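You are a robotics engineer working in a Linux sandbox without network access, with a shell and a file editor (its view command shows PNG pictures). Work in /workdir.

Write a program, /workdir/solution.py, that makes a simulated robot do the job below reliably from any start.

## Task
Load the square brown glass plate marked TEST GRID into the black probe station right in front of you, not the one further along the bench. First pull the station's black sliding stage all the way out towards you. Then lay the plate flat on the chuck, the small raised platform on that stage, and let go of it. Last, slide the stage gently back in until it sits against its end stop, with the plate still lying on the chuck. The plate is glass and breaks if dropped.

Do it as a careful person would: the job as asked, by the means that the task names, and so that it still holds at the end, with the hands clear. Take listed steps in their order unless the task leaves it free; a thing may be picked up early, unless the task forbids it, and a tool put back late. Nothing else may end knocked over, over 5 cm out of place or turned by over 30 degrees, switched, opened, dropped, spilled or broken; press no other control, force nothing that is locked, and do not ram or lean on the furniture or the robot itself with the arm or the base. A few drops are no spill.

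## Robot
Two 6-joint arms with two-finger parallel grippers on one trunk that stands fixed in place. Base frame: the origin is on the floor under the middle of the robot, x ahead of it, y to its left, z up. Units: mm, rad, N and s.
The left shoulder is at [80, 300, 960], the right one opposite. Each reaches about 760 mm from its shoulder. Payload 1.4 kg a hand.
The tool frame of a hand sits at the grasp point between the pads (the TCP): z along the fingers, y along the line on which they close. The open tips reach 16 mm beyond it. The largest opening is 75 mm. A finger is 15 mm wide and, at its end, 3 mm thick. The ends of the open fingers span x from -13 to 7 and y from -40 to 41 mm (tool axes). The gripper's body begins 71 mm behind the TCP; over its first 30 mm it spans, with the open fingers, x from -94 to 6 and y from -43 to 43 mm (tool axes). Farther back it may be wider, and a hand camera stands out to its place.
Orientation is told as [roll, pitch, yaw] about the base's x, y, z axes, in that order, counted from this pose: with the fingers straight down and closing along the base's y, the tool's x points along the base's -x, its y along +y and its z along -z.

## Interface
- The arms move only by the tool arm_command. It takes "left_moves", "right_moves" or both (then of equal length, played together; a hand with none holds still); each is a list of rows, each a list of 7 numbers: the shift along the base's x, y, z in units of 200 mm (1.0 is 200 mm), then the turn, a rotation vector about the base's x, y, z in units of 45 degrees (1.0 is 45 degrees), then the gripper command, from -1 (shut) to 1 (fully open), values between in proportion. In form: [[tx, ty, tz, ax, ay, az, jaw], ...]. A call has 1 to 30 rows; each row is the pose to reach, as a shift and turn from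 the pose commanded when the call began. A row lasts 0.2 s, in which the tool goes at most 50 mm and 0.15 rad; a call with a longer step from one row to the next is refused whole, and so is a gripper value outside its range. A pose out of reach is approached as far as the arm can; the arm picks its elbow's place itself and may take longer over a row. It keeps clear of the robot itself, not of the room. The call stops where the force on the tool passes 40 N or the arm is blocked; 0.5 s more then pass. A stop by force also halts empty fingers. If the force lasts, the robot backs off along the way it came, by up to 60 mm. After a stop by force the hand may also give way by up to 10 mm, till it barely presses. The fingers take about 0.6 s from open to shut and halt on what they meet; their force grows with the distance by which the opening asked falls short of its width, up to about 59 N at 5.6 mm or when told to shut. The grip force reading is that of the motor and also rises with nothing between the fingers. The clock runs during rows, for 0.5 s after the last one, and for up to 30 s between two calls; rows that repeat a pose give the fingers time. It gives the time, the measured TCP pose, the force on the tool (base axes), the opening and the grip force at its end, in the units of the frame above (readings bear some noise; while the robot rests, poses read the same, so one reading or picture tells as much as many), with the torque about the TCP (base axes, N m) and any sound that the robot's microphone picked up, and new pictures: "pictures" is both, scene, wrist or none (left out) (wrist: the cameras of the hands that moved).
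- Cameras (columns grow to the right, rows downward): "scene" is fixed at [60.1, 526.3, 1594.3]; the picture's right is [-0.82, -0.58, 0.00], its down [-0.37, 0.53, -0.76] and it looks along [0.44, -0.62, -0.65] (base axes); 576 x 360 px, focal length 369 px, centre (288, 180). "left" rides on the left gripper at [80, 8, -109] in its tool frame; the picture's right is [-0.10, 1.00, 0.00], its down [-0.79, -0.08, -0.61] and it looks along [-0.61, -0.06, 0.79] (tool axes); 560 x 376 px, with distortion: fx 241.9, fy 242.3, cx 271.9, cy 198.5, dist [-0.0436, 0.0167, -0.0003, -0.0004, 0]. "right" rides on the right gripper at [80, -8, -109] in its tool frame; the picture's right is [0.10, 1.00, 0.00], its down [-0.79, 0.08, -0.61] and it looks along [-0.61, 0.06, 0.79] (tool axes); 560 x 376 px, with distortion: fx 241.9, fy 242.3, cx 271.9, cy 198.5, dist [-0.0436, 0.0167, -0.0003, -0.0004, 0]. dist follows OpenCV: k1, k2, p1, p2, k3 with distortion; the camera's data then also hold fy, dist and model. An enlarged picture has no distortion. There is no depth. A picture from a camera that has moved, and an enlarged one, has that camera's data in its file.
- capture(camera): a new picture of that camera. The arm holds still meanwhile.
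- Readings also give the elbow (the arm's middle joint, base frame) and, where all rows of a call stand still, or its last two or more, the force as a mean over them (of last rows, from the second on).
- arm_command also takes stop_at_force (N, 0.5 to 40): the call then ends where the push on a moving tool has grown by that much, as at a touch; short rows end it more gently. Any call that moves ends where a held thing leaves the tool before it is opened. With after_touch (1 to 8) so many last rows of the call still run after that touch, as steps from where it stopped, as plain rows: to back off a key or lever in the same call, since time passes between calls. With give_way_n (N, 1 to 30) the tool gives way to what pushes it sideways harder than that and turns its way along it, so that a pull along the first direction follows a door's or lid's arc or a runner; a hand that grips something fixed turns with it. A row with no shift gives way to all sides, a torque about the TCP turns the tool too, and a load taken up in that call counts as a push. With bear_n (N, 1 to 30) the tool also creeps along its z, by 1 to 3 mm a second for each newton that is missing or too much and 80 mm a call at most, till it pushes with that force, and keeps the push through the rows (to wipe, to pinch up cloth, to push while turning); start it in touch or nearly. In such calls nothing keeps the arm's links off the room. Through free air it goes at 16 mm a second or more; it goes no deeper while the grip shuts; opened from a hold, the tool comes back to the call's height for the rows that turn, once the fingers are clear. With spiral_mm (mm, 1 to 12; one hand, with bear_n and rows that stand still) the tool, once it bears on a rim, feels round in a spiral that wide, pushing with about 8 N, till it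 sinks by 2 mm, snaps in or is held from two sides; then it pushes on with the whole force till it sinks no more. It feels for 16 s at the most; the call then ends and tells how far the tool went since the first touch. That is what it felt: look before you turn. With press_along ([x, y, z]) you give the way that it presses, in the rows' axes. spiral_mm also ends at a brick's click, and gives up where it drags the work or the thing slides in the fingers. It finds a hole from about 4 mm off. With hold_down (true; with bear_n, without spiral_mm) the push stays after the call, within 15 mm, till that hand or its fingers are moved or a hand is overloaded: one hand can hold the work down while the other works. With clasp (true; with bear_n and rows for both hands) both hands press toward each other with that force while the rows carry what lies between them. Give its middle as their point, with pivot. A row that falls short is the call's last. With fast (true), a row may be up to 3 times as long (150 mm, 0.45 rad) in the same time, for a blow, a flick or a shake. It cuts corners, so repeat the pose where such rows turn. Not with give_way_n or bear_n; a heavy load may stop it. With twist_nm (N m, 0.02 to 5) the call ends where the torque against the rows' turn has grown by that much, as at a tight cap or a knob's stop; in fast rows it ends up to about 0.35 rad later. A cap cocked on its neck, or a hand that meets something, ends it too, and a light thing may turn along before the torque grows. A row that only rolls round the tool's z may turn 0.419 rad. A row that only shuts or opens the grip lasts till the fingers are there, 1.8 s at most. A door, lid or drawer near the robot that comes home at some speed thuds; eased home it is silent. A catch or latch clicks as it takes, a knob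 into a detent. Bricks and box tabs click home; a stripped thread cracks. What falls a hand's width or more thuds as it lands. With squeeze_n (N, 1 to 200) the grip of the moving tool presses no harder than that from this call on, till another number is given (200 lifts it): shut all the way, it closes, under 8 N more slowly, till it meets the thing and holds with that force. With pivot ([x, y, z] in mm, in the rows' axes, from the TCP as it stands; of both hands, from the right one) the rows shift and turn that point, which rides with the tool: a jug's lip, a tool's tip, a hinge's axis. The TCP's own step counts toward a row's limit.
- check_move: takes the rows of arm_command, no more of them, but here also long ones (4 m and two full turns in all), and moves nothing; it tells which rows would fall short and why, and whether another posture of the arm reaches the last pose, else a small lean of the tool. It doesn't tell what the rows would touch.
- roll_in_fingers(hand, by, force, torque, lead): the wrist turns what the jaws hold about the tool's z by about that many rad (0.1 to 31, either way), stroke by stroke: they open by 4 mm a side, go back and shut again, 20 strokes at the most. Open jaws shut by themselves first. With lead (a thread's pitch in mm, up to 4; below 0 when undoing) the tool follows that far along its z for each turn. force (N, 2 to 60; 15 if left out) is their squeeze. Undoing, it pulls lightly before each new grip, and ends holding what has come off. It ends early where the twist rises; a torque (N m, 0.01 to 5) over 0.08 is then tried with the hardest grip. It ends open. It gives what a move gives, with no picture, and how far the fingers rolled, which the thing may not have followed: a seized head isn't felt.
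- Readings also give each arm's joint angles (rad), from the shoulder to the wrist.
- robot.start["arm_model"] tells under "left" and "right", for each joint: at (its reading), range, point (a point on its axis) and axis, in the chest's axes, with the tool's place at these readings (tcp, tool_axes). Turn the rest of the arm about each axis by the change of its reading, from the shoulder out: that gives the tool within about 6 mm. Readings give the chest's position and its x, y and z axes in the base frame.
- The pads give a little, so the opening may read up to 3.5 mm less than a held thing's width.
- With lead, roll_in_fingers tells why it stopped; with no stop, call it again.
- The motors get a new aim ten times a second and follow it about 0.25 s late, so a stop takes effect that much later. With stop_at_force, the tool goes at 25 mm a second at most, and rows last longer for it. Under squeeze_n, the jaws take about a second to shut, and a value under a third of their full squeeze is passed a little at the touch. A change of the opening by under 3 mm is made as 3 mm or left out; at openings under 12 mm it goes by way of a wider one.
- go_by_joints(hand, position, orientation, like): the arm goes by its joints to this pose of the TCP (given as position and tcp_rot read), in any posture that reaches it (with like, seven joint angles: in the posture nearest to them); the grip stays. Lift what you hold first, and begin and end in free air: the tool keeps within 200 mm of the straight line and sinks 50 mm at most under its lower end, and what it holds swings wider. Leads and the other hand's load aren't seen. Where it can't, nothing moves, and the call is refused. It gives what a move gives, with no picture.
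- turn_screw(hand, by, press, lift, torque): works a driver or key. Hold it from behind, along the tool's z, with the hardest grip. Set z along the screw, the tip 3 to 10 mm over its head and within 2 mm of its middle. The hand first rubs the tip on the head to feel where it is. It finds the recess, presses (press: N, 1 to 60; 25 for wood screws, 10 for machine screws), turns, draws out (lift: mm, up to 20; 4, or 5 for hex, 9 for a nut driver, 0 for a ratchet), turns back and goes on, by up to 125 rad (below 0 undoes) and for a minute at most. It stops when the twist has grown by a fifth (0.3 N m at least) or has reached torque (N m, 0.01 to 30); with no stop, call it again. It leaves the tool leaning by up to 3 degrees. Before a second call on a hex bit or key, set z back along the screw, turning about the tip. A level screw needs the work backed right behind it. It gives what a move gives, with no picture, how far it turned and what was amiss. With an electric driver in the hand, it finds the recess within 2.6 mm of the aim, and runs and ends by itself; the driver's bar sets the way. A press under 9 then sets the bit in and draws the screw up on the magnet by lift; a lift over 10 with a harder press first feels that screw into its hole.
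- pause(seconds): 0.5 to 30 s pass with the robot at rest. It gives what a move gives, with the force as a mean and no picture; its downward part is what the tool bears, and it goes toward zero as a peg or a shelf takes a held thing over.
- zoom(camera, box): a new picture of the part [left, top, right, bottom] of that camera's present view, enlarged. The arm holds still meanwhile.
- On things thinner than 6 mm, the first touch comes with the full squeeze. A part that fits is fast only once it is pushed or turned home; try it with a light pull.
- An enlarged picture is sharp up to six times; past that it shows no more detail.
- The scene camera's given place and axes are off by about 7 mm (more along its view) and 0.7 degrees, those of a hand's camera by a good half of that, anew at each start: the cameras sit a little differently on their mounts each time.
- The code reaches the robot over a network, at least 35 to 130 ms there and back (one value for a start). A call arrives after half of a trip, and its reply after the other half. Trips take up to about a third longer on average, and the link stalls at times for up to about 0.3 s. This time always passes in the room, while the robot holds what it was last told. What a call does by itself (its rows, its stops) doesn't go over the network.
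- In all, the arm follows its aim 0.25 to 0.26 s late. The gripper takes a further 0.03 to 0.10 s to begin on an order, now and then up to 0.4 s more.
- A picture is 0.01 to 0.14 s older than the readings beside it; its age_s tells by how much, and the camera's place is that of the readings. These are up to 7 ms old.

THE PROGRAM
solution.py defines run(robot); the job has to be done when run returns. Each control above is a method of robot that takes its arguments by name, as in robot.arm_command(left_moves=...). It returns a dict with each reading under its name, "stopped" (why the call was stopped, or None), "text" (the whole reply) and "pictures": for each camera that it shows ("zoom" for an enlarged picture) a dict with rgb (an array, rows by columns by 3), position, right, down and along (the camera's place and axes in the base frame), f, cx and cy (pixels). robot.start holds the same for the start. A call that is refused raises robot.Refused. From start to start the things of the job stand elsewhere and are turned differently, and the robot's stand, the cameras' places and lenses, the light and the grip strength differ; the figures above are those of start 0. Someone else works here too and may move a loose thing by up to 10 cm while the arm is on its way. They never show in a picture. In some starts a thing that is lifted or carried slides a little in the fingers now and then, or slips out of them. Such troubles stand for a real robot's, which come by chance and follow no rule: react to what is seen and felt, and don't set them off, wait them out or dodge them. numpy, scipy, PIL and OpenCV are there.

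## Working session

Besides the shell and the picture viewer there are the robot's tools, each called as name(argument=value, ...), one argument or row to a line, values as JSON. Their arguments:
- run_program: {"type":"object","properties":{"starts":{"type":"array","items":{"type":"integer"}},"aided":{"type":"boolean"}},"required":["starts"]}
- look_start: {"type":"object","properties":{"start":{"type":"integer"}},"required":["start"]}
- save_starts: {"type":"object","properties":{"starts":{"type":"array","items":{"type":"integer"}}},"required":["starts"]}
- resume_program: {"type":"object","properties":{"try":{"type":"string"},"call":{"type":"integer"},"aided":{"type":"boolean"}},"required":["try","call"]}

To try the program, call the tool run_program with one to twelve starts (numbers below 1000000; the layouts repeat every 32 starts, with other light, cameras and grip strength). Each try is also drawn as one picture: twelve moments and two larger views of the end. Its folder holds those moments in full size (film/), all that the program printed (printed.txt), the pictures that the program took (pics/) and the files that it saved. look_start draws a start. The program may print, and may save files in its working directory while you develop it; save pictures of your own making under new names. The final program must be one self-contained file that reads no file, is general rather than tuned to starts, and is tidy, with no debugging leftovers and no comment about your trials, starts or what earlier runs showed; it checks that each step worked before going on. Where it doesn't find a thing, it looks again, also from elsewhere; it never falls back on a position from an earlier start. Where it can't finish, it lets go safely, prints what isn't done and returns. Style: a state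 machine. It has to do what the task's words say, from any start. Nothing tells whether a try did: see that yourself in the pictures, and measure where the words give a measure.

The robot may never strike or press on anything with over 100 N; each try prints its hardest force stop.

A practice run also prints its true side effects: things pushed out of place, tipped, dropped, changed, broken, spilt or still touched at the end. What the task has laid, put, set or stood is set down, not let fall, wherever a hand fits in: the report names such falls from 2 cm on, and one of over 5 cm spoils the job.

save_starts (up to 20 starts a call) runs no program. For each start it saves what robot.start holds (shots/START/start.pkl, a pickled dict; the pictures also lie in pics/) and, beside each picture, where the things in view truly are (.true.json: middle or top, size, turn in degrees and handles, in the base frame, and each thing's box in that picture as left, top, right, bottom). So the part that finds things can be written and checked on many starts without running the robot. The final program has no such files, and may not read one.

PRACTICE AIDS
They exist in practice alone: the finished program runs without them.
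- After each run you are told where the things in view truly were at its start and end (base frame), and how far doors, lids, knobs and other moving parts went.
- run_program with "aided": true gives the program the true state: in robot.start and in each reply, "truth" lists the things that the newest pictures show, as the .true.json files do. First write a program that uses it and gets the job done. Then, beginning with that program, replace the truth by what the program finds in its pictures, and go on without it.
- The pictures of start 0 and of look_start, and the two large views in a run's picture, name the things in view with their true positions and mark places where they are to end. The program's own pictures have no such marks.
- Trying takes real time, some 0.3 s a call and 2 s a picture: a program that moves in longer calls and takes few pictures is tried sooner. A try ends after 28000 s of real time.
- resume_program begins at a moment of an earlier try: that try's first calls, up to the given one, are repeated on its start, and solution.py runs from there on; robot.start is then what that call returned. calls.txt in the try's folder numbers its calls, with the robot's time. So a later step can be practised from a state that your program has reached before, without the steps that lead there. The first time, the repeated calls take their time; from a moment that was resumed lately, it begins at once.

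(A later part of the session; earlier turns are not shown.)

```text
truly, at the start (base frame, mm): probe station 2 stage middle [759.0, -10.0, 1009.0], slid to 0.0 (shut 0.0, open 190.0); photomask middle [543.0, -327.0, 901.0], turned 31.0 degrees; probe station 2 chuck top [760.0, -10.0, 1105.0], turned -90.0 degrees; breakdown tester range knob middle [563.0, 300.0, 947.0], turned to 0.0 degrees (shut 0.0, open 180.0); breakdown tester lead middle [511.0, 167.0, 918.0]; ohmmeter lead middle [528.0, 198.0, 981.0]; breakdown tester run button middle [570.0, 348.0, 952.0], slid to -0.0 (shut 0.0, open 4.0); ohmmeter range knob middle [568.0, 300.0, 1047.0], turned to 0.0 degrees (shut 0.0, open 180.0); ohmmeter run button middle [575.0, 348.0, 1052.0], slid to -0.0 (shut 0.0, open 4.0); probe station 2 ring light switch middle [557.0, -137.0, 977.0], turned to -0.0 degrees (shut 0.0, open 50.0); breakdown tester power switch middle [562.0, 492.0, 944.0], turned to -0.0 degrees (shut 0.0, open 50.0); probe station 2 vacuum switch middle [557.0, 115.0, 977.0], turned to -0.0 degrees (shut 0.0, open 50.0); breakdown tester middle [710.0, 360.0, 950.0], turned -90.0 degrees; ohmmeter middle [715.0, 360.0, 1050.0], turned -90.0 degrees; lab stool middle [570.0, -180.0, 333.0], turned -110.0 degrees
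truly, at the end (base frame, mm): probe station 2 stage middle [759.0, -10.0, 1009.0], slid to -0.0 (shut 0.0, open 190.0); photomask middle [759.0, -11.0, 1106.0], turned 5.0 degrees; probe station 2 chuck top [760.0, -10.0, 1105.0], turned -90.0 degrees; ohmmeter lead middle [528.0, 198.0, 981.0]; ohmmeter range knob middle [568.0, 300.0, 1047.0], turned to 0.0 degrees (shut 0.0, open 180.0); breakdown tester lead middle [511.0, 167.0, 918.0]; probe station 2 vacuum switch middle [557.0, 115.0, 977.0], turned to -0.0 degrees (shut 0.0, open 50.0); ohmmeter run button middle [575.0, 348.0, 1052.0], slid to -0.0 (shut 0.0, open 4.0); breakdown tester range knob middle [563.0, 300.0, 947.0], turned to 0.0 degrees (shut 0.0, open 180.0); breakdown tester run button middle [570.0, 348.0, 952.0], slid to -0.0 (shut 0.0, open 4.0); computer mouse middle [570.0, -790.0, 919.0], turned -10.0 degrees; computer monitor middle [770.0, -515.0, 1133.0], turned -90.0 degrees; ohmmeter middle [715.0, 360.0, 1050.0], turned -90.0 degrees; probe station 2 ring light switch middle [557.0, -137.0, 977.0], turned to -0.0 degrees (shut 0.0, open 50.0); breakdown tester middle [710.0, 360.0, 950.0], turned -90.0 degrees; capacitance meter power switch middle [562.0, -883.0, 944.0], turned to -0.0 degrees (shut 0.0, open 50.0)
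truly, parts that move: probe station 2 stage slides from 0 (shut) to 190 (open) mm: 0 at the start, 0 to 190 on the way, -0 at the end; breakdown tester range knob turns from 0 (shut) to 180 (open) degrees: 0 at the start, 0 to 0 on the way, 0 at the end; breakdown tester run button slides from 0 (shut) to 4 (open) mm: -0 at the start, -0 to -0 on the way, -0 at the end; ohmmeter range knob turns from 0 (shut) to 180 (open) degrees: 0 at the start, 0 to 0 on the way, 0 at the end; ohmmeter run button slides from 0 (shut) to 4 (open) mm: -0 at the start, -0 to -0 on the way, -0 at the end; probe station 2 ring light switch turns from 0 (shut) to 50 (open) degrees: -0 at the start, -0 to -0 on the way, -0 at the end; breakdown tester power switch turns from 0 (shut) to 50 (open) degrees: -0 at the start, -0 to -0 on the way, -0 at the end; probe station 2 vacuum switch turns from 0 (shut) to 50 (open) degrees: -0 at the start, -0 to -0 on the way, -0 at the end
slide_plate: the plate is no longer where it was
Done.

start 83: the program ran to its end; ended at 187 s after 154 calls; force stops 0; side effects: none; picture: runs/035_start83/film.png
truly, at the start (base frame, mm): probe station 2 stage middle [759.0, -10.0, 1009.0], slid to 0.0 (shut 0.0, open 190.0); photomask middle [522.0, -338.0, 901.0], turned -31.0 degrees; probe station 2 chuck top [760.0, -10.0, 1105.0], turned -90.0 degrees; breakdown tester lead middle [511.0, 167.0, 918.0]; breakdown tester range knob middle [563.0, 300.0, 947.0], turned to 0.0 degrees (shut 0.0, open 180.0); ohmmeter lead middle [528.0, 198.0, 981.0]; breakdown tester run button middle [570.0, 348.0, 952.0], slid to -0.0 (shut 0.0, open 4.0); ohmmeter range knob middle [568.0, 300.0, 1047.0], turned to 0.0 degrees (shut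 0.0, open 180.0); ohmmeter run button middle [575.0, 348.0, 1052.0], slid to -0.0 (shut 0.0, open 4.0); probe station 2 ring light switch middle [557.0, -137.0, 977.0], turned to -0.0 degrees (shut 0.0, open 50.0); breakdown tester power switch middle [562.0, 492.0, 944.0], turned to -0.0 degrees (shut 0.0, open 50.0); ohmmeter power switch middle [567.0, 492.0, 1044.0], turned to -0.0 degrees (shut 0.0, open 50.0); breakdown tester middle [710.0, 360.0, 950.0], turned -90.0 degrees; ohmmeter middle [715.0, 360.0, 1050.0], turned -90.0 degrees; lab stool middle [570.0, -180.0, 333.0], turned -110.0 degrees
truly, at the end (base frame, mm): probe station 2 stage middle [759.0, -10.0, 1009.0], slid to -0.0 (shut 0.0, open 190.0); photomask middle [758.0, -11.0, 1106.0], turned -85.0 degrees; probe station 2 chuck top [760.0, -10.0, 1105.0], turned -90.0 degrees; ohmmeter lead middle [528.0, 198.0, 981.0]; ohmmeter range knob middle [568.0, 300.0, 1047.0], turned to 0.0 degrees (shut 0.0, open 180.0); breakdown tester lead middle [511.0, 167.0, 918.0]; probe station 2 vacuum switch middle [557.0, 115.0, 977.0], turned to -0.0 degrees (shut 0.0, open 50.0); ohmmeter run button middle [575.0, 348.0, 1052.0], slid to -0.0 (shut 0.0, open 4.0); breakdown tester range knob middle [563.0, 300.0, 947.0], turned to 0.0 degrees (shut 0.0, open 180.0); breakdown tester run button middle [570.0, 348.0, 952.0], slid to -0.0 (shut 0.0, open 4.0); ohmmeter power switch middle [567.0, 492.0, 1044.0], turned to -0.0 degrees (shut 0.0, open 50.0); computer mouse middle [570.0, -790.0, 919.0], turned -10.0 degrees; ohmmeter middle [715.0, 360.0, 1050.0], turned -90.0 degrees; breakdown tester power switch middle [562.0, 492.0, 944.0], turned to -0.0 degrees (shut 0.0, open 50.0); computer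 monitor middle [770.0, -515.0, 1133.0], turned -90.0 degrees; probe station 2 ring light switch middle [557.0, -137.0, 977.0], turned to -0.0 degrees (shut 0.0, open 50.0)
truly, parts that move: probe station 2 stage slides from 0 (shut) to 190 (open) mm: 0 at the start, 0 to 190 on the way, -0 at the end; breakdown tester range knob turns from 0 (shut) to 180 (open) degrees: 0 at the start, 0 to 0 on the way, 0 at the end; breakdown tester run button slides from 0 (shut) to 4 (open) mm: -0 at the start, -0 to -0 on the way, -0 at the end; ohmmeter range knob turns from 0 (shut) to 180 (open) degrees: 0 at the start, 0 to 0 on the way, 0 at the end; ohmmeter run button slides from 0 (shut) to 4 (open) mm: -0 at the start, -0 to -0 on the way, -0 at the end; probe station 2 ring light switch turns from 0 (shut) to 50 (open) degrees: -0 at the start, -0 to -0 on the way, -0 at the end; breakdown tester power switch turns from 0 (shut) to 50 (open) degrees: -0 at the start, -0 to -0 on the way, -0 at the end; ohmmeter power switch turns from 0 (shut) to 50 (open) degrees: -0 at the start, -0 to -0 on the way, -0 at the end
Done.

start 84: the program ran to its end; ended at 211 s after 164 calls; force stops 0; side effects: none; picture: runs/035_start84/film.png
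truly, at the start (base frame, mm): probe station 2 stage middle [759.0, 90.0, 1009.0], slid to 0.0 (shut 0.0, open 190.0); photomask middle [517.0, -317.0, 901.0], turned -27.0 degrees; probe station 2 chuck top [760.0, 90.0, 1105.0], turned -90.0 degrees; breakdown tester lead middle [511.0, 267.0, 918.0]; ohmmeter lead middle [528.0, 298.0, 981.0]; breakdown tester range knob middle [563.0, 400.0, 947.0], turned to 0.0 degrees (shut 0.0, open 180.0); breakdown tester run button middle [570.0, 448.0, 952.0], slid to -0.0 (shut 0.0, open 4.0); ohmmeter range knob middle [568.0, 400.0, 1047.0], turned to 0.0 degrees (shut 0.0, open 180.0); ohmmeter run button middle [575.0, 448.0, 1052.0], slid to -0.0 (shut 0.0, open 4.0); breakdown tester middle [710.0, 460.0, 950.0], turned -90.0 degrees; probe station 2 ring light switch middle [557.0, -37.0, 977.0], turned to -0.0 degrees (shut 0.0, open 50.0); ohmmeter middle [715.0, 460.0, 1050.0], turned -90.0 degrees
truly, at the end (base frame, mm): probe station 2 stage middle [759.0, 90.0, 1009.0], slid to -0.0 (shut 0.0, open 190.0); photomask middle [757.0, 88.0, 1106.0], turned -84.0 degrees; probe station 2 chuck top [760.0, 90.0, 1105.0], turned -90.0 degrees; ohmmeter lead middle [528.0, 298.0, 981.0]; probe station 2 vacuum switch middle [557.0, 215.0, 977.0], turned to -0.0 degrees (shut 0.0, open 50.0); breakdown tester lead middle [511.0, 267.0, 918.0]; ohmmeter range knob middle [568.0, 400.0, 1047.0], turned to 0.0 degrees (shut 0.0, open 180.0); computer mouse middle [570.0, -690.0, 919.0], turned -10.0 degrees; probe station 2 ring light switch middle [557.0, -37.0, 977.0], turned to -0.0 degrees (shut 0.0, open 50.0); breakdown tester range knob middle [563.0, 400.0, 947.0], turned to 0.0 degrees (shut 0.0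, open 180.0); ohmmeter run button middle [575.0, 448.0, 1052.0], slid to -0.0 (shut 0.0, open 4.0); capacitance meter power switch middle [562.0, -783.0, 944.0], turned to -0.0 degrees (shut 0.0, open 50.0); breakdown tester run button middle [570.0, 448.0, 952.0], slid to -0.0 (shut 0.0, open 4.0); computer monitor middle [770.0, -415.0, 1133.0], turned -90.0 degrees
truly, parts that move: probe station 2 stage slides from 0 (shut) to 190 (open) mm: 0 at the start, 0 to 190 on the way, -0 at the end; breakdown tester range knob turns from 0 (shut) to 180 (open) degrees: 0 at the start, 0 to 0 on the way, 0 at the end; breakdown tester run button slides from 0 (shut) to 4 (open) mm: -0 at the start, -0 to -0 on the way, -0 at the end; ohmmeter range knob turns from 0 (shut) to 180 (open) degrees: 0 at the start, 0 to 0 on the way, 0 at the end; ohmmeter run button slides from 0 (shut) to 4 (open) mm: -0 at the start, -0 to -0 on the way, -0 at the end; probe station 2 ring light switch turns from 0 (shut) to 50 (open) degrees: -0 at the start, -0 to -0 on the way, -0 at the end; probe station 2 vacuum switch turns from 0 (shut) to 50 (open) degrees: -0 at the start, -0 to -0 on the way, -0 at the end; probe station 2 probe lift lever turns from 0 (shut) to 36 (open) degrees: 36 at the start, 36 to 36 on the way, 36 at the end
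slide_plate: the plate is no longer where it was
Done.

start 87: the program ran to its end; ended at 191 s after 155 calls; force stops 0; side effects: none; picture: runs/035_start87/film.png
truly, at the start (base frame, mm): probe station 2 stage middle [759.0, 90.0, 1009.0], slid to 0.0 (shut 0.0, open 190.0); photomask middle [551.0, -208.0, 901.0], turned -59.0 degrees; probe station 2 chuck top [760.0, 90.0, 1105.0], turned -90.0 degrees; breakdown tester lead middle [511.0, 267.0, 918.0]; ohmmeter lead middle [528.0, 299.0, 980.0]; breakdown tester range knob middle [563.0, 400.0, 947.0], turned to 0.0 degrees (shut 0.0, open 180.0); probe station 2 vacuum switch middle [557.0, 215.0, 977.0], turned to -0.0 degrees (shut 0.0, open 50.0); breakdown tester run button middle [570.0, 448.0, 952.0], slid to -0.0 (shut 0.0, open 4.0); ohmmeter range knob middle [568.0, 400.0, 1047.0], turned to 0.0 degrees (shut 0.0, open 180.0); ohmmeter run button middle [575.0, 448.0, 1052.0], slid to -0.0 (shut 0.0, open 4.0); probe station 2 ring light switch middle [557.0, -37.0, 977.0], turned to -0.0 degrees (shut 0.0, open 50.0); breakdown tester middle [710.0, 460.0, 950.0], turned -90.0 degrees; ohmmeter middle [715.0, 460.0, 1050.0], turned -90.0 degrees; computer mouse middle [570.0, -690.0, 919.0], turned -10.0 degrees
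truly, at the end (base frame, mm): probe station 2 stage middle [759.0, 90.0, 1009.0], slid to -0.0 (shut 0.0, open 190.0); photomask middle [759.0, 89.0, 1106.0], turned -84.0 degrees; probe station 2 chuck top [760.0, 90.0, 1105.0], turned -90.0 degrees; ohmmeter lead middle [528.0, 298.0, 981.0]; probe station 2 vacuum switch middle [557.0, 215.0, 977.0], turned to -0.0 degrees (shut 0.0, open 50.0); breakdown tester lead middle [511.0, 267.0, 918.0]; ohmmeter range knob middle [568.0, 400.0, 1047.0], turned to 0.0 degrees (shut 0.0, open 180.0); computer mouse middle [570.0, -690.0, 919.0], turned -10.0 degrees; probe station 2 ring light switch middle [557.0, -37.0, 977.0], turned to -0.0 degrees (shut 0.0, open 50.0); ohmmeter run button middle [575.0, 448.0, 1052.0], slid to -0.0 (shut 0.0, open 4.0); breakdown tester range knob middle [563.0, 400.0, 947.0], turned to 0.0 degrees (shut 0.0, open 180.0); capacitance meter power switch middle [562.0, -783.0, 944.0], turned to -0.0 degrees (shut 0.0, open 50.0); breakdown tester run button middle [570.0, 448.0, 952.0], slid to -0.0 (shut 0.0, open 4.0); computer monitor middle [770.0, -415.0, 1133.0], turned -90.0 degrees
truly, parts that move: probe station 2 stage slides from 0 (shut) to 190 (open) mm: 0 at the start, 0 to 190 on the way, -0 at the end; breakdown tester range knob turns from 0 (shut) to 180 (open) degrees: 0 at the start, 0 to 0 on the way, 0 at the end; probe station 2 vacuum switch turns from 0 (shut) to 50 (open) degrees: -0 at the start, -0 to -0 on the way, -0 at the end; breakdown tester run button slides from 0 (shut) to 4 (open) mm: -0 at the start, -0 to -0 on the way, -0 at the end; ohmmeter range knob turns from 0 (shut) to 180 (open) degrees: 0 at the start, 0 to 0 on the way, 0 at the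 end; ohmmeter run button slides from 0 (shut) to 4 (open) mm: -0 at the start, -0 to -0 on the way, -0 at the end; probe station 2 ring light switch turns from 0 (shut) to 50 (open) degrees: -0 at the start, -0 to -0 on the way, -0 at the end; probe station 2 probe lift lever turns from 0 (shut) to 36 (open) degrees: 36 at the start, 36 to 36 on the way, 36 at the end
Done.

start 88: the program ran to its end; ended at 202 s after 150 calls; force stops 0; side effects: none; picture: runs/035_start88/film.png
truly, at the start (base frame, mm): probe station 2 stage middle [759.0, -10.0, 1009.0], slid to 0.0 (shut 0.0, open 190.0); photomask middle [555.0, -385.0, 901.0], turned 20.0 degrees; probe station 2 chuck top [760.0, -10.0, 1105.0], turned -90.0 degrees; breakdown tester lead middle [511.0, 167.0, 918.0]; breakdown tester range knob middle [563.0, 300.0, 947.0], turned to 0.0 degrees (shut 0.0, open 180.0); ohmmeter lead middle [528.0, 198.0, 981.0]; ohmmeter range knob middle [568.0, 300.0, 1047.0], turned to 0.0 degrees (shut 0.0, open 180.0); probe station 2 ring light switch middle [557.0, -137.0, 977.0], turned to -0.0 degrees (shut 0.0, open 50.0); breakdown tester power switch middle [562.0, 492.0, 944.0], turned to -0.0 degrees (shut 0.0, open 50.0); breakdown tester middle [710.0, 360.0, 950.0], turned -90.0 degrees; ohmmeter middle [715.0, 360.0, 1050.0], turned -90.0 degrees; lab stool middle [570.0, -180.0, 333.0], turned -110.0 degrees
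truly, at the end (base frame, mm): probe station 2 stage middle [759.0, -10.0, 1009.0], slid to -0.0 (shut 0.0, open 190.0); photomask middle [758.0, -9.0, 1106.0], turned 4.0 degrees; probe station 2 chuck top [760.0, -10.0, 1105.0], turned -90.0 degrees; ohmmeter lead middle [528.0, 198.0, 981.0]; ohmmeter range knob middle [568.0, 300.0, 1047.0], turned to 0.0 degrees (shut 0.0, open 180.0); breakdown tester lead middle [511.0, 167.0, 918.0]; probe station 2 vacuum switch middle [557.0, 115.0, 977.0], turned to -0.0 degrees (shut 0.0, open 50.0); breakdown tester range knob middle [563.0, 300.0, 947.0], turned to 0.0 degrees (shut 0.0, open 180.0); computer mouse middle [570.0, -790.0, 919.0], turned -10.0 degrees; computer monitor middle [770.0, -515.0, 1133.0], turned -90.0 degrees; ohmmeter middle [715.0, 360.0, 1050.0], turned -90.0 degrees; probe station 2 ring light switch middle [557.0, -137.0, 977.0], turned to -0.0 degrees (shut 0.0, open 50.0)
truly, parts that move: probe station 2 stage slides from 0 (shut) to 190 (open) mm: 0 at the start, 0 to 190 on the way, -0 at the end; breakdown tester range knob turns from 0 (shut) to 180 (open) degrees: 0 at the start, 0 to 0 on the way, 0 at the end; ohmmeter range knob turns from 0 (shut) to 180 (open) degrees: 0 at the start, 0 to 0 on the way, 0 at the end; probe station 2 ring light switch turns from 0 (shut) to 50 (open) degrees: -0 at the start, -0 to -0 on the way, -0 at the end; breakdown tester power switch turns from 0 (shut) to 50 (open) degrees: -0 at the start, -0 to -0 on the way, -0 at the end; probe station 2 vacuum switch turns from 0 (shut) to 50 (open) degrees: -0 at the start, -0 to -0 on the way, -0 at the end; probe station 2 probe lift lever turns from 0 (shut) to 36 (open) degrees: 36 at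 the start, 36 to 36 on the way, 36 at the end; source meter power switch turns from 0 (shut) to 50 (open) degrees: 50 at the start, 50 to 50 on the way, 50 at the end
Done.

start 89: the program ran to its end; ended at 230 s after 183 calls; force stops 0; side effects: none; picture: runs/035_start89/film.png
truly, at the start (base frame, mm): probe station 2 stage middle [759.0, 40.0, 1009.0], slid to 0.0 (shut 0.0, open 190.0); photomask middle [563.0, -311.0, 901.0], turned 75.0 degrees; probe station 2 chuck top [760.0, 40.0, 1105.0], turned -90.0 degrees; breakdown tester lead middle [511.0, 217.0, 918.0]; ohmmeter lead middle [529.0, 248.0, 978.0]; breakdown tester range knob middle [563.0, 350.0, 947.0], turned to 0.0 degrees (shut 0.0, open 180.0); breakdown tester run button middle [570.0, 398.0, 952.0], slid to -0.0 (shut 0.0, open 4.0); probe station 2 vacuum switch middle [557.0, 165.0, 977.0], turned to -0.0 degrees (shut 0.0, open 50.0); ohmmeter range knob middle [568.0, 350.0, 1047.0], turned to 0.0 degrees (shut 0.0, open 180.0); ohmmeter run button middle [575.0, 398.0, 1052.0], slid to -0.0 (shut 0.0, open 4.0); probe station 2 ring light switch middle [557.0, -87.0, 977.0], turned to -0.0 degrees (shut 0.0, open 50.0); breakdown tester middle [710.0, 410.0, 950.0], turned -90.0 degrees; ohmmeter middle [715.0, 410.0, 1050.0], turned -90.0 degrees; lab stool middle [570.0, -130.0, 333.0], turned -110.0 degrees
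truly, at the end (base frame, mm): probe station 2 stage middle [759.0, 40.0, 1009.0], slid to -0.0 (shut 0.0, open 190.0); photomask middle [760.0, 39.0, 1106.0], turned 93.0 degrees; probe station 2 chuck top [760.0, 40.0, 1105.0], turned -90.0 degrees; ohmmeter lead middle [528.0, 248.0, 981.0]; probe station 2 vacuum switch middle [557.0, 165.0, 977.0], turned to -0.0 degrees (shut 0.0, open 50.0); breakdown tester lead middle [511.0, 217.0, 918.0]; ohmmeter range knob middle [568.0, 350.0, 1047.0], turned to 0.0 degrees (shut 0.0, open 180.0); ohmmeter run button middle [575.0, 398.0, 1052.0], slid to -0.0 (shut 0.0, open 4.0); breakdown tester range knob middle [563.0, 350.0, 947.0], turned to 0.0 degrees (shut 0.0, open 180.0); breakdown tester run button middle [570.0, 398.0, 952.0], slid to -0.0 (shut 0.0, open 4.0); computer mouse middle [570.0, -740.0, 919.0], turned -10.0 degrees; source meter power switch middle [567.0, -833.0, 1056.0], turned to 50.0 degrees (shut 0.0, open 50.0); computer monitor middle [770.0, -465.0, 1133.0], turned -90.0 degrees; probe station 2 ring light switch middle [557.0, -87.0, 977.0], turned to -0.0 degrees (shut 0.0, open 50.0); capacitance meter power switch middle [562.0, -833.0, 944.0], turned to -0.0 degrees (shut 0.0, open 50.0); ohmmeter middle [715.0, 410.0, 1050.0], turned -90.0 degrees
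truly, parts that move: probe station 2 stage slides from 0 (shut) to 190 (open) mm: 0 at the start, 0 to 190 on the way, -0 at the end; breakdown tester range knob turns from 0 (shut) to 180 (open) degrees: 0 at the start, 0 to 0 on the way, 0 at the end; breakdown tester run button slides from 0 (shut) to 4 (open) mm: -0 at the start, -0 to -0 on the way, -0 at the end; probe station 2 vacuum switch turns from 0 (shut) to 50 (open) degrees: -0 at the start, -0 to -0 on the way, -0 at the end; ohmmeter range knob turns from 0 (shut) to 180 (open) degrees: 0 at the start, 0 to 0 on the way, 0 at the end; ohmmeter run button slides from 0 (shut) to 4 (open) mm: -0 at the start, -0 to -0 on the way, -0 at the end; probe station 2 ring light switch turns from 0 (shut) to 50 (open) degrees: -0 at the start, -0 to -0 on the way, -0 at the end; probe station 2 probe lift lever turns from 0 (shut) to 36 (open) degrees: 36 at the start, 36 to 36 on the way, 36 at the end
Done.

start 90: the program ran to its end; ended at 186 s after 143 calls; force stops 0; side effects: none; picture: runs/035_start90/film.png
truly, at the start (base frame, mm): probe station 2 stage middle [809.0, 40.0, 1009.0], slid to 0.0 (shut 0.0, open 190.0); photomask middle [623.0, -300.0, 901.0], turned 27.0 degrees; breakdown tester lead middle [561.0, 217.0, 918.0]; ohmmeter lead middle [578.0, 248.0, 981.0]; breakdown tester range knob middle [613.0, 350.0, 947.0], turned to 0.0 degrees (shut 0.0, open 180.0); breakdown tester run button middle [620.0, 398.0, 952.0], slid to -0.0 (shut 0.0, open 4.0); probe station 2 vacuum switch middle [607.0, 165.0, 977.0], turned to -0.0 degrees (shut 0.0, open 50.0); ohmmeter range knob middle [618.0, 350.0, 1047.0], turned to 0.0 degrees (shut 0.0, open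 180.0); ohmmeter run button middle [625.0, 398.0, 1052.0], slid to -0.0 (shut 0.0, open 4.0); probe station 2 ring light switch middle [607.0, -87.0, 977.0], turned to -0.0 degrees (shut 0.0, open 50.0); breakdown tester power switch middle [612.0, 542.0, 944.0], turned to -0.0 degrees (shut 0.0, open 50.0); ohmmeter power switch middle [617.0, 542.0, 1044.0], turned to -0.0 degrees (shut 0.0, open 50.0); breakdown tester middle [760.0, 410.0, 950.0], turned -90.0 degrees; ohmmeter middle [765.0, 410.0, 1050.0], turned -90.0 degrees
truly, at the end (base frame, mm): probe station 2 stage middle [809.0, 40.0, 1009.0], slid to -0.0 (shut 0.0, open 190.0); photomask middle [809.0, 41.0, 1106.0], turned 5.0 degrees; probe station 2 chuck top [810.0, 40.0, 1105.0], turned -90.0 degrees; ohmmeter lead middle [578.0, 248.0, 981.0]; breakdown tester lead middle [561.0, 217.0, 918.0]; probe station 2 vacuum switch middle [607.0, 165.0, 977.0], turned to -0.0 degrees (shut 0.0, open 50.0); ohmmeter range knob middle [618.0, 350.0, 1047.0], turned to 0.0 degrees (shut 0.0, open 180.0); ohmmeter run button middle [625.0, 398.0, 1052.0], slid to -0.0 (shut 0.0, open 4.0); breakdown tester range knob middle [613.0, 350.0, 947.0], turned to 0.0 degrees (shut 0.0, open 180.0); breakdown tester run button middle [620.0, 398.0, 952.0], slid to -0.0 (shut 0.0, open 4.0); computer mouse middle [620.0, -740.0, 919.0], turned -10.0 degrees; probe station 2 ring light switch middle [607.0, -87.0, 977.0], turned to -0.0 degrees (shut 0.0, open 50.0); capacitance meter power switch middle [612.0, -833.0, 944.0], turned to -0.0 degrees (shut 0.0, open 50.0); computer monitor middle [820.0, -465.0, 1133.0], turned -90.0 degrees; ohmmeter power switch middle [617.0, 542.0, 1044.0], turned to -0.0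 degrees (shut 0.0, open 50.0)
truly, parts that move: probe station 2 stage slides from 0 (shut) to 190 (open) mm: 0 at the start, 0 to 190 on the way, -0 at the end; breakdown tester range knob turns from 0 (shut) to 180 (open) degrees: 0 at the start, 0 to 0 on the way, 0 at the end; breakdown tester run button slides from 0 (shut) to 4 (open) mm: -0 at the start, -0 to -0 on the way, -0 at the end; probe station 2 vacuum switch turns from 0 (shut) to 50 (open) degrees: -0 at the start, -0 to -0 on the way, -0 at the end; ohmmeter range knob turns from 0 (shut) to 180 (open) degrees: 0 at the start, 0 to 0 on the way, 0 at the end; ohmmeter run button slides from 0 (shut) to 4 (open) mm: -0 at the start, -0 to -0 on the way, -0 at the end; probe station 2 ring light switch turns from 0 (shut) to 50 (open) degrees: -0 at the start, -0 to -0 on the way, -0 at the end; breakdown tester power switch turns from 0 (shut) to 50 (open) degrees: -0 at the start, -0 to -0 on the way, -0 at the end
Done.

start 91: the program ran to its end; ended at 211 s after 169 calls; force stops 0; side effects: none; picture: runs/035_start91/film.png
truly, at the start (base frame, mm): probe station 2 stage middle [759.0, 40.0, 1009.0], slid to 0.0 (shut 0.0, open 190.0); photomask middle [549.0, -315.0, 901.0], turned -151.0 degrees; probe station 2 chuck top [760.0, 40.0, 1105.0], turned -90.0 degrees; breakdown tester lead middle [511.0, 217.0, 918.0]; breakdown tester range knob middle [563.0, 350.0, 947.0], turned to 0.0 degrees (shut 0.0, open 180.0); breakdown tester run button middle [570.0, 398.0, 952.0], slid to -0.0 (shut 0.0, open 4.0); ohmmeter range knob middle [568.0, 350.0, 1047.0], turned to 0.0 degrees (shut 0.0, open 180.0); ohmmeter run button middle [575.0, 398.0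, 1052.0], slid to -0.0 (shut 0.0, open 4.0); probe station 2 ring light switch middle [557.0, -87.0, 977.0], turned to -0.0 degrees (shut 0.0, open 50.0); breakdown tester middle [710.0, 410.0, 950.0], turned -90.0 degrees; ohmmeter middle [715.0, 410.0, 1050.0], turned -90.0 degrees; lab stool middle [570.0, -130.0, 333.0], turned -110.0 degrees
truly, at the end (base frame, mm): probe station 2 stage middle [759.0, 40.0, 1009.0], slid to -0.0 (shut 0.0, open 190.0); photomask middle [758.0, 37.0, 1106.0], turned -175.0 degrees; probe station 2 chuck top [760.0, 40.0, 1105.0], turned -90.0 degrees; ohmmeter lead middle [528.0, 248.0, 981.0]; probe station 2 vacuum switch middle [557.0, 165.0, 977.0], turned to -0.0 degrees (shut 0.0, open 50.0); breakdown tester lead middle [511.0, 217.0, 918.0]; ohmmeter range knob middle [568.0, 350.0, 1047.0], turned to 0.0 degrees (shut 0.0, open 180.0); ohmmeter run button middle [575.0, 398.0, 1052.0], slid to -0.0 (shut 0.0, open 4.0); breakdown tester range knob middle [563.0, 350.0, 947.0], turned to 0.0 degrees (shut 0.0, open 180.0); breakdown tester run button middle [570.0, 398.0, 952.0], slid to -0.0 (shut 0.0, open 4.0); computer mouse middle [570.0, -740.0, 919.0], turned -10.0 degrees; probe station 2 ring light switch middle [557.0, -87.0, 977.0], turned to -0.0 degrees (shut 0.0, open 50.0); capacitance meter power switch middle [562.0, -833.0, 944.0], turned to -0.0 degrees (shut 0.0, open 50.0); computer monitor middle [770.0, -465.0, 1133.0], turned -90.0 degrees; ohmmeter middle [715.0, 410.0, 1050.0], turned -90.0 degrees
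truly, parts that move: probe station 2 stage slides from 0 (shut) to 190 (open) mm: 0 at the start, 0 to 190 on the way, -0 at the end; breakdown tester range knob turns from 0 (shut) to 180 (open) degrees: 0 at the start, 0 to 0 on the way, 0 at the end; breakdown tester run button slides from 0 (shut) to 4 (open) mm: -0 at the start, -0 to -0 on the way, -0 at the end; ohmmeter range knob turns from 0 (shut) to 180 (open) degrees: 0 at the start, 0 to 0 on the way, 0 at the end; ohmmeter run button slides from 0 (shut) to 4 (open) mm: -0 at the start, -0 to -0 on the way, -0 at the end; probe station 2 ring light switch turns from 0 (shut) to 50 (open) degrees: -0 at the start, -0 to -0 on the way, -0 at the end; probe station 2 vacuum switch turns from 0 (shut) to 50 (open) degrees: -0 at the start, -0 to -0 on the way, -0 at the end; probe station 2 probe lift lever turns from 0 (shut) to 36 (open) degrees: 36 at the start, 36 to 36 on the way, 36 at the end
slide_plate: the plate is no longer where it was
Done.

start 92: the program ran to its end; ended at 188 s after 148 calls; force stops 0; side effects: none; picture: runs/035_start92/film.png
truly, at the start (base frame, mm): probe station 2 stage middle [759.0, 40.0, 1009.0], slid to 0.0 (shut 0.0, open 190.0); photomask middle [540.0, -327.0, 901.0], turned 139.0 degrees; probe station 2 chuck top [760.0, 40.0, 1105.0], turned -90.0 degrees; breakdown tester lead middle [511.0, 217.0, 918.0]; breakdown tester range knob middle [563.0, 350.0, 947.0], turned to 0.0 degrees (shut 0.0, open 180.0); ohmmeter range knob middle [568.0, 350.0, 1047.0], turned to 0.0 degrees (shut 0.0, open 180.0); breakdown tester power switch middle [562.0, 542.0, 944.0], turned to -0.0 degrees (shut 0.0, open 50.0); ohmmeter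 power switch middle [567.0, 542.0, 1044.0], turned to -0.0 degrees (shut 0.0, open 50.0); breakdown tester middle [711.0, 410.0, 950.0], turned -90.0 degrees; ohmmeter middle [716.0, 410.0, 1050.0], turned -90.0 degrees; lab stool middle [570.0, -130.0, 333.0], turned -110.0 degrees
truly, at the end (base frame, mm): probe station 2 stage middle [759.0, 40.0, 1009.0], slid to -0.0 (shut 0.0, open 190.0); photomask middle [759.0, 41.0, 1106.0], turned 95.0 degrees; probe station 2 chuck top [760.0, 40.0, 1105.0], turned -90.0 degrees; ohmmeter lead middle [528.0, 248.0, 979.0]; breakdown tester lead middle [511.0, 217.0, 918.0]; ohmmeter range knob middle [568.0, 350.0, 1047.0], turned to 0.0 degrees (shut 0.0, open 180.0); breakdown tester range knob middle [563.0, 350.0, 947.0], turned to 0.0 degrees (shut 0.0, open 180.0); computer mouse middle [570.0, -740.0, 919.0], turned -10.0 degrees; probe station 2 ring light switch middle [557.0, -87.0, 977.0], turned to -0.0 degrees (shut 0.0, open 50.0); capacitance meter power switch middle [562.0, -833.0, 944.0], turned to -0.0 degrees (shut 0.0, open 50.0); computer monitor middle [770.0, -465.0, 1133.0], turned -90.0 degrees; ohmmeter power switch middle [567.0, 542.0, 1044.0], turned to -0.0 degrees (shut 0.0, open 50.0); ohmmeter middle [716.0, 410.0, 1050.0], turned -90.0 degrees
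truly, parts that move: probe station 2 stage slides from 0 (shut) to 190 (open) mm: 0 at the start, 0 to 190 on the way, -0 at the end; breakdown tester range knob turns from 0 (shut) to 180 (open) degrees: 0 at the start, 0 to 0 on the way, 0 at the end; ohmmeter range knob turns from 0 (shut) to 180 (open) degrees: 0 at the start, 0 to 0 on the way, 0 at the end; breakdown tester power switch turns from 0 (shut) to 50 (open) degrees: -0 at the start, -0 to -0 on the way, -0 at the end; ohmmeter power switch turns from 0 (shut) to 50 (open) degrees: -0 at the start, -0 to -0 on the way, -0 at the end; probe station 2 vacuum switch turns from 0 (shut) to 50 (open) degrees: -0 at the start, -0 to -0 on the way, -0 at the end; probe station 2 ring light switch turns from 0 (shut) to 50 (open) degrees: -0 at the start, -0 to -0 on the way, -0 at the end; probe station 2 probe lift lever turns from 0 (shut) to 36 (open) degrees: 36 at the start, 36 to 36 on the way, 36 at the end
Done.
```

View /workdir/runs/035_start91/film.png

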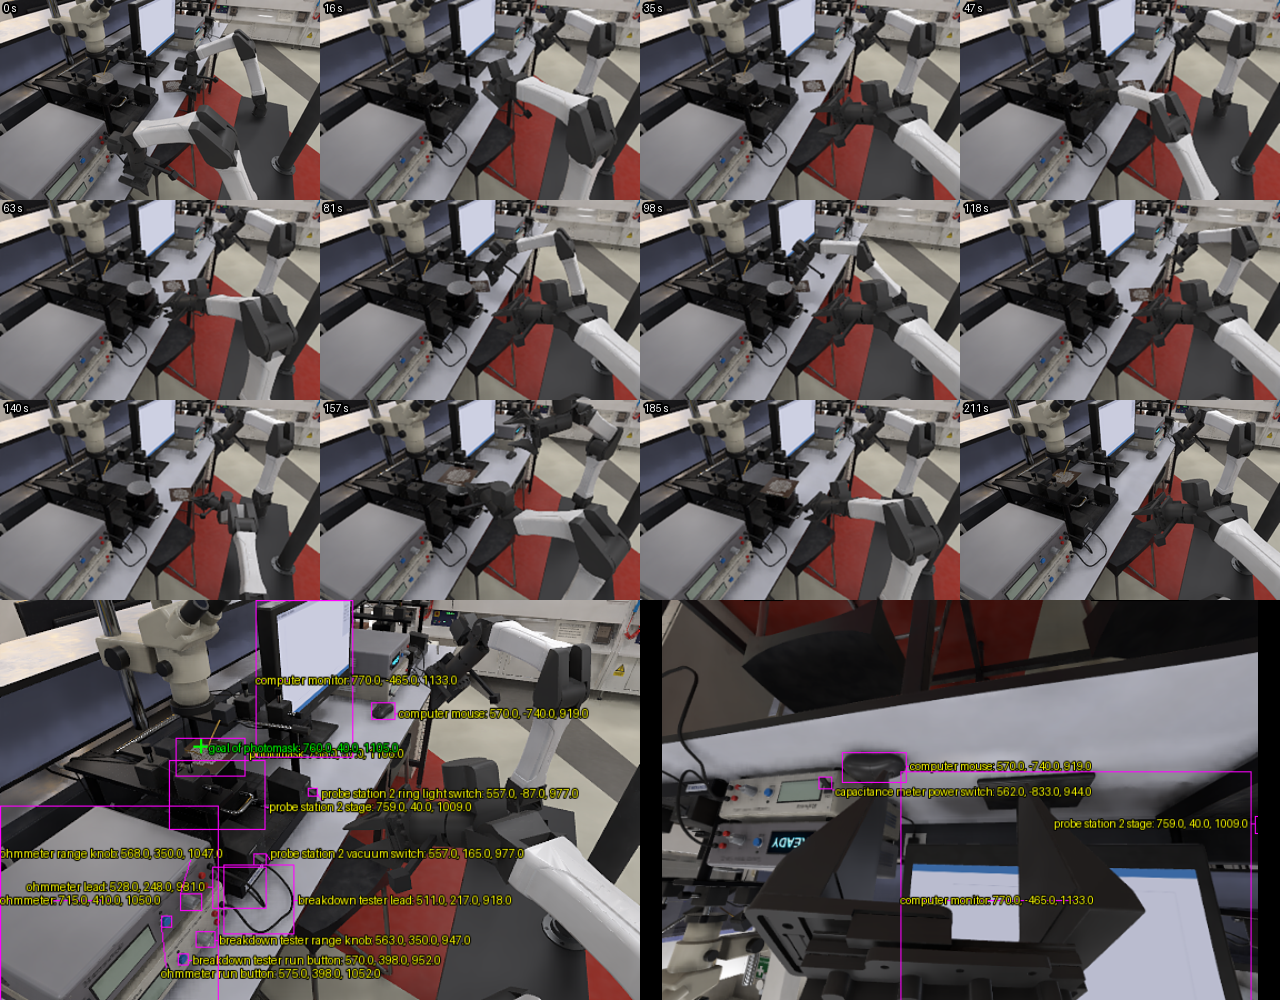

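View /workdir/runs/035_start90/film.png

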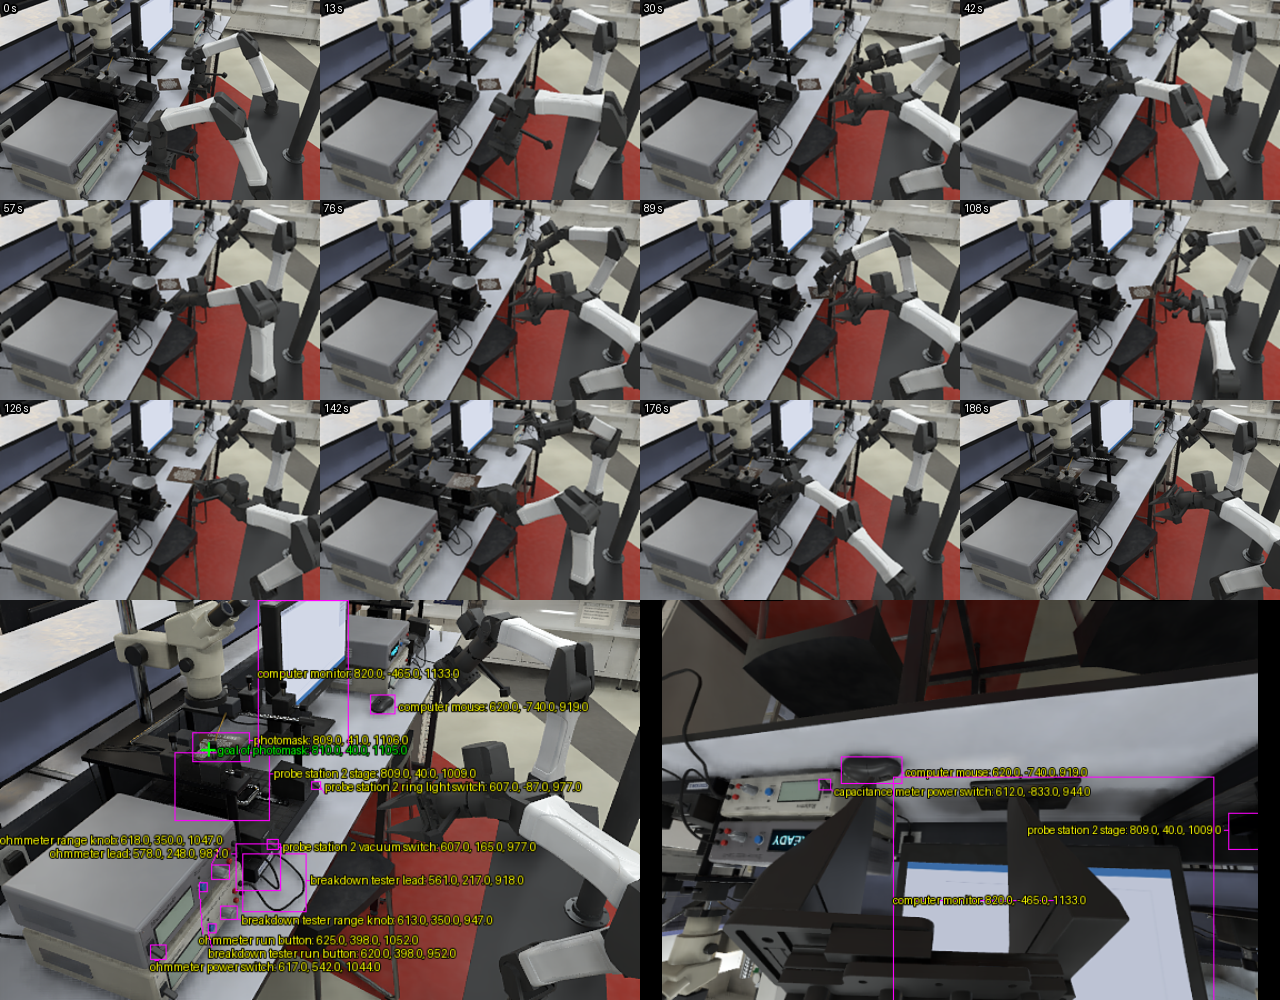

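run_program(
  starts=[11,17],
)

```text
start 11: the simulator could not run this start; take another

start 17: the simulator could not run this start; take another
```

run_program(
  starts=[93,94,95,96,97,100,103,104,105,106,108,114],
)

```text
start 93: the program ran to its end; ended at 209 s after 160 calls; force stops 0; side effects: none; picture: runs/037_start93/film.png
truly, at the start (base frame, mm): probe station 2 stage middle [759.0, 40.0, 1009.0], slid to 0.0 (shut 0.0, open 190.0); photomask middle [556.0, -319.0, 901.0], turned -101.0 degrees; probe station 2 chuck top [760.0, 40.0, 1105.0], turned -90.0 degrees; breakdown tester lead middle [511.0, 217.0, 918.0]; ohmmeter lead middle [528.0, 248.0, 981.0]; breakdown tester range knob middle [563.0, 350.0, 947.0], turned to 0.0 degrees (shut 0.0, open 180.0); ohmmeter range knob middle [568.0, 350.0, 1047.0], turned to 0.0 degrees (shut 0.0, open 180.0); probe station 2 ring light switch middle [557.0, -87.0, 977.0], turned to -0.0 degrees (shut 0.0, open 50.0); breakdown tester power switch middle [562.0, 542.0, 944.0], turned to -0.0 degrees (shut 0.0, open 50.0); breakdown tester middle [710.0, 410.0, 950.0], turned -90.0 degrees; ohmmeter middle [715.0, 410.0, 1050.0], turned -90.0 degrees; lab stool middle [570.0, -130.0, 333.0], turned -110.0 degrees
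truly, at the end (base frame, mm): probe station 2 stage middle [759.0, 40.0, 1009.0], slid to -0.0 (shut 0.0, open 190.0); photomask middle [759.0, 38.0, 1106.0], turned -85.0 degrees; probe station 2 chuck top [760.0, 40.0, 1105.0], turned -90.0 degrees; ohmmeter lead middle [528.0, 248.0, 981.0]; probe station 2 vacuum switch middle [557.0, 165.0, 977.0], turned to -0.0 degrees (shut 0.0, open 50.0); breakdown tester lead middle [511.0, 217.0, 918.0]; ohmmeter range knob middle [568.0, 350.0, 1047.0], turned to 0.0 degrees (shut 0.0, open 180.0); breakdown tester range knob middle [563.0, 350.0, 947.0], turned to 0.0 degrees (shut 0.0, open 180.0); computer mouse middle [570.0, -740.0, 919.0], turned -10.0 degrees; source meter power switch middle [567.0, -833.0, 1056.0], turned to 50.0 degrees (shut 0.0, open 50.0); probe station 2 ring light switch middle [557.0, -87.0, 977.0], turned to -0.0 degrees (shut 0.0, open 50.0); computer monitor middle [770.0, -465.0, 1133.0], turned -90.0 degrees; capacitance meter power switch middle [562.0, -833.0, 944.0], turned to -0.0 degrees (shut 0.0, open 50.0); ohmmeter middle [715.0, 410.0, 1050.0], turned -90.0 degrees
truly, parts that move: probe station 2 stage slides from 0 (shut) to 190 (open) mm: 0 at the start, 0 to 190 on the way, -0 at the end; breakdown tester range knob turns from 0 (shut) to 180 (open) degrees: 0 at the start, 0 to 0 on the way, 0 at the end; ohmmeter range knob turns from 0 (shut) to 180 (open) degrees: 0 at the start, 0 to 0 on the way, 0 at the end; probe station 2 ring light switch turns from 0 (shut) to 50 (open) degrees: -0 at the start, -0 to -0 on the way, -0 at the end; breakdown tester power switch turns from 0 (shut) to 50 (open) degrees: -0 at the start, -0 to -0 on the way, -0 at the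 end; probe station 2 vacuum switch turns from 0 (shut) to 50 (open) degrees: -0 at the start, -0 to -0 on the way, -0 at the end; probe station 2 probe lift lever turns from 0 (shut) to 36 (open) degrees: 36 at the start, 36 to 36 on the way, 36 at the end; capacitance meter power switch turns from 0 (shut) to 50 (open) degrees: -0 at the start, -0 to -0 on the way, -0 at the end
Done.

start 94: the program ran to its end; ended at 191 s after 149 calls; force stops 0; side effects: none; picture: runs/037_start94/film.png
truly, at the start (base frame, mm): probe station 2 stage middle [759.0, 40.0, 1009.0], slid to 0.0 (shut 0.0, open 190.0); photomask middle [523.0, -353.0, 901.0], turned 28.0 degrees; probe station 2 chuck top [760.0, 40.0, 1105.0], turned -90.0 degrees; breakdown tester lead middle [511.0, 217.0, 918.0]; breakdown tester range knob middle [563.0, 350.0, 947.0], turned to 0.0 degrees (shut 0.0, open 180.0); breakdown tester run button middle [570.0, 398.0, 952.0], slid to -0.0 (shut 0.0, open 4.0); ohmmeter range knob middle [568.0, 350.0, 1047.0], turned to 0.0 degrees (shut 0.0, open 180.0); ohmmeter run button middle [575.0, 398.0, 1052.0], slid to -0.0 (shut 0.0, open 4.0); probe station 2 ring light switch middle [557.0, -87.0, 977.0], turned to -0.0 degrees (shut 0.0, open 50.0); ohmmeter power switch middle [567.0, 542.0, 1044.0], turned to -0.0 degrees (shut 0.0, open 50.0); breakdown tester middle [710.0, 410.0, 950.0], turned -90.0 degrees; ohmmeter middle [715.0, 410.0, 1050.0], turned -90.0 degrees; lab stool middle [570.0, -130.0, 333.0], turned -110.0 degrees
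truly, at the end (base frame, mm): probe station 2 stage middle [759.0, 40.0, 1009.0], slid to -0.0 (shut 0.0, open 190.0); photomask middle [759.0, 40.0, 1106.0], turned 5.0 degrees; probe station 2 chuck top [760.0, 40.0, 1105.0], turned -90.0 degrees; ohmmeter lead middle [528.0, 248.0, 981.0]; probe station 2 vacuum switch middle [557.0, 165.0, 977.0], turned to -0.0 degrees (shut 0.0, open 50.0); breakdown tester lead middle [511.0, 217.0, 918.0]; ohmmeter range knob middle [568.0, 350.0, 1047.0], turned to 0.0 degrees (shut 0.0, open 180.0); ohmmeter run button middle [575.0, 398.0, 1052.0], slid to -0.0 (shut 0.0, open 4.0); breakdown tester range knob middle [563.0, 350.0, 947.0], turned to 0.0 degrees (shut 0.0, open 180.0); breakdown tester run button middle [570.0, 398.0, 952.0], slid to -0.0 (shut 0.0, open 4.0); computer mouse middle [570.0, -740.0, 919.0], turned -10.0 degrees; probe station 2 ring light switch middle [557.0, -87.0, 977.0], turned to -0.0 degrees (shut 0.0, open 50.0); capacitance meter power switch middle [562.0, -833.0, 944.0], turned to -0.0 degrees (shut 0.0, open 50.0); computer monitor middle [770.0, -465.0, 1133.0], turned -90.0 degrees; ohmmeter power switch middle [567.0, 542.0, 1044.0], turned to -0.0 degrees (shut 0.0, open 50.0); ohmmeter middle [715.0, 410.0, 1050.0], turned -90.0 degrees
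truly, parts that move: probe station 2 stage slides from 0 (shut) to 190 (open) mm: 0 at the start, 0 to 190 on the way, -0 at the end; breakdown tester range knob turns from 0 (shut) to 180 (open) degrees: 0 at the start, 0 to 0 on the way, 0 at the end; breakdown tester run button slides from 0 (shut) to 4 (open) mm: -0 at the start, -0 to -0 on the way, -0 at the end; ohmmeter range knob turns from 0 (shut) to 180 (open) degrees: 0 at the start, 0 to 0 on the way, 0 at the end; ohmmeter run button slides from 0 (shut) to 4 (open) mm: -0 at the start, -0 to -0 on the way, -0 at the end; probe station 2 ring light switch turns from 0 (shut) to 50 (open) degrees: -0 at the start, -0 to -0 on the way, -0 at the end; ohmmeter power switch turns from 0 (shut) to 50 (open) degrees: -0 at the start, -0 to -0 on the way, -0 at the end; probe station 2 vacuum switch turns from 0 (shut) to 50 (open) degrees: -0 at the start, -0 to -0 on the way, -0 at the end
Done.

start 95: the program ran to its end; ended at 202 s after 164 calls; force stops 0; side effects: none; picture: runs/037_start95/film.png
truly, at the start (base frame, mm): probe station 2 stage middle [759.0, 90.0, 1009.0], slid to 0.0 (shut 0.0, open 190.0); photomask middle [565.0, -271.0, 901.0], turned 136.0 degrees; probe station 2 chuck top [760.0, 90.0, 1105.0], turned -90.0 degrees; breakdown tester lead middle [511.0, 267.0, 918.0]; ohmmeter lead middle [528.0, 299.0, 980.0]; probe station 2 vacuum switch middle [557.0, 215.0, 977.0], turned to -0.0 degrees (shut 0.0, open 50.0); breakdown tester range knob middle [563.0, 400.0, 947.0], turned to 0.0 degrees (shut 0.0, open 180.0); breakdown tester run button middle [570.0, 448.0, 952.0], slid to -0.0 (shut 0.0, open 4.0); ohmmeter range knob middle [568.0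, 400.0, 1047.0], turned to 0.0 degrees (shut 0.0, open 180.0); ohmmeter run button middle [575.0, 448.0, 1052.0], slid to -0.0 (shut 0.0, open 4.0); probe station 2 ring light switch middle [557.0, -37.0, 977.0], turned to -0.0 degrees (shut 0.0, open 50.0); breakdown tester middle [710.0, 460.0, 950.0], turned -90.0 degrees; ohmmeter middle [715.0, 460.0, 1050.0], turned -90.0 degrees; computer mouse middle [570.0, -690.0, 919.0], turned -10.0 degrees; lab stool middle [570.0, -80.0, 333.0], turned -110.0 degrees
truly, at the end (base frame, mm): probe station 2 stage middle [759.0, 90.0, 1009.0], slid to -0.0 (shut 0.0, open 190.0); photomask middle [761.0, 91.0, 1106.0], turned 95.0 degrees; probe station 2 chuck top [760.0, 90.0, 1105.0], turned -90.0 degrees; ohmmeter lead middle [528.0, 298.0, 981.0]; probe station 2 vacuum switch middle [557.0, 215.0, 977.0], turned to -0.0 degrees (shut 0.0, open 50.0); breakdown tester lead middle [511.0, 267.0, 918.0]; ohmmeter range knob middle [568.0, 400.0, 1047.0], turned to 0.0 degrees (shut 0.0, open 180.0); computer mouse middle [570.0, -690.0, 919.0], turned -10.0 degrees; ohmmeter run button middle [575.0, 448.0, 1052.0], slid to -0.0 (shut 0.0, open 4.0); breakdown tester range knob middle [563.0, 400.0, 947.0], turned to 0.0 degrees (shut 0.0, open 180.0); probe station 2 ring light switch middle [557.0, -37.0, 977.0], turned to -0.0 degrees (shut 0.0, open 50.0); capacitance meter power switch middle [562.0, -783.0, 944.0], turned to -0.0 degrees (shut 0.0, open 50.0); breakdown tester run button middle [570.0, 448.0, 952.0], slid to -0.0 (shut 0.0, open 4.0); computer monitor middle [770.0, -415.0, 1133.0], turned -90.0 degrees
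truly, parts that move: probe station 2 stage slides from 0 (shut) to 190 (open) mm: 0 at the start, 0 to 190 on the way, -0 at the end; probe station 2 vacuum switch turns from 0 (shut) to 50 (open) degrees: -0 at the start, -0 to -0 on the way, -0 at the end; breakdown tester range knob turns from 0 (shut) to 180 (open) degrees: 0 at the start, 0 to 0 on the way, 0 at the end; breakdown tester run button slides from 0 (shut) to 4 (open) mm: -0 at the start, -0 to -0 on the way, -0 at the end; ohmmeter range knob turns from 0 (shut) to 180 (open) degrees: 0 at the start, 0 to 0 on the way, 0 at the end; ohmmeter run button slides from 0 (shut) to 4 (open) mm: -0 at the start, -0 to -0 on the way, -0 at the end; probe station 2 ring light switch turns from 0 (shut) to 50 (open) degrees: -0 at the start, -0 to -0 on the way, -0 at the end; probe station 2 probe lift lever turns from 0 (shut) to 36 (open) degrees: 36 at the start, 36 to 36 on the way, 36 at the end
slide_plate: the plate is no longer where it was
Done.

start 96: the program ran to its end; ended at 191 s after 146 calls; force stops 0; side effects: none; picture: runs/037_start96/film.png
truly, at the start (base frame, mm): probe station 2 stage middle [759.0, 40.0, 1009.0], slid to 0.0 (shut 0.0, open 190.0); photomask middle [523.0, -277.0, 901.0], turned 50.0 degrees; probe station 2 chuck top [760.0, 40.0, 1105.0], turned -90.0 degrees; breakdown tester lead middle [511.0, 217.0, 918.0]; breakdown tester range knob middle [563.0, 350.0, 947.0], turned to 0.0 degrees (shut 0.0, open 180.0); ohmmeter range knob middle [568.0, 350.0, 1047.0], turned to 0.0 degrees (shut 0.0, open 180.0); breakdown tester power switch middle [562.0, 542.0, 944.0], turned to -0.0 degrees (shut 0.0, open 50.0); ohmmeter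 power switch middle [567.0, 542.0, 1044.0], turned to -0.0 degrees (shut 0.0, open 50.0); breakdown tester middle [710.0, 410.0, 950.0], turned -90.0 degrees; ohmmeter middle [715.0, 410.0, 1050.0], turned -90.0 degrees; lab stool middle [570.0, -130.0, 333.0], turned -110.0 degrees
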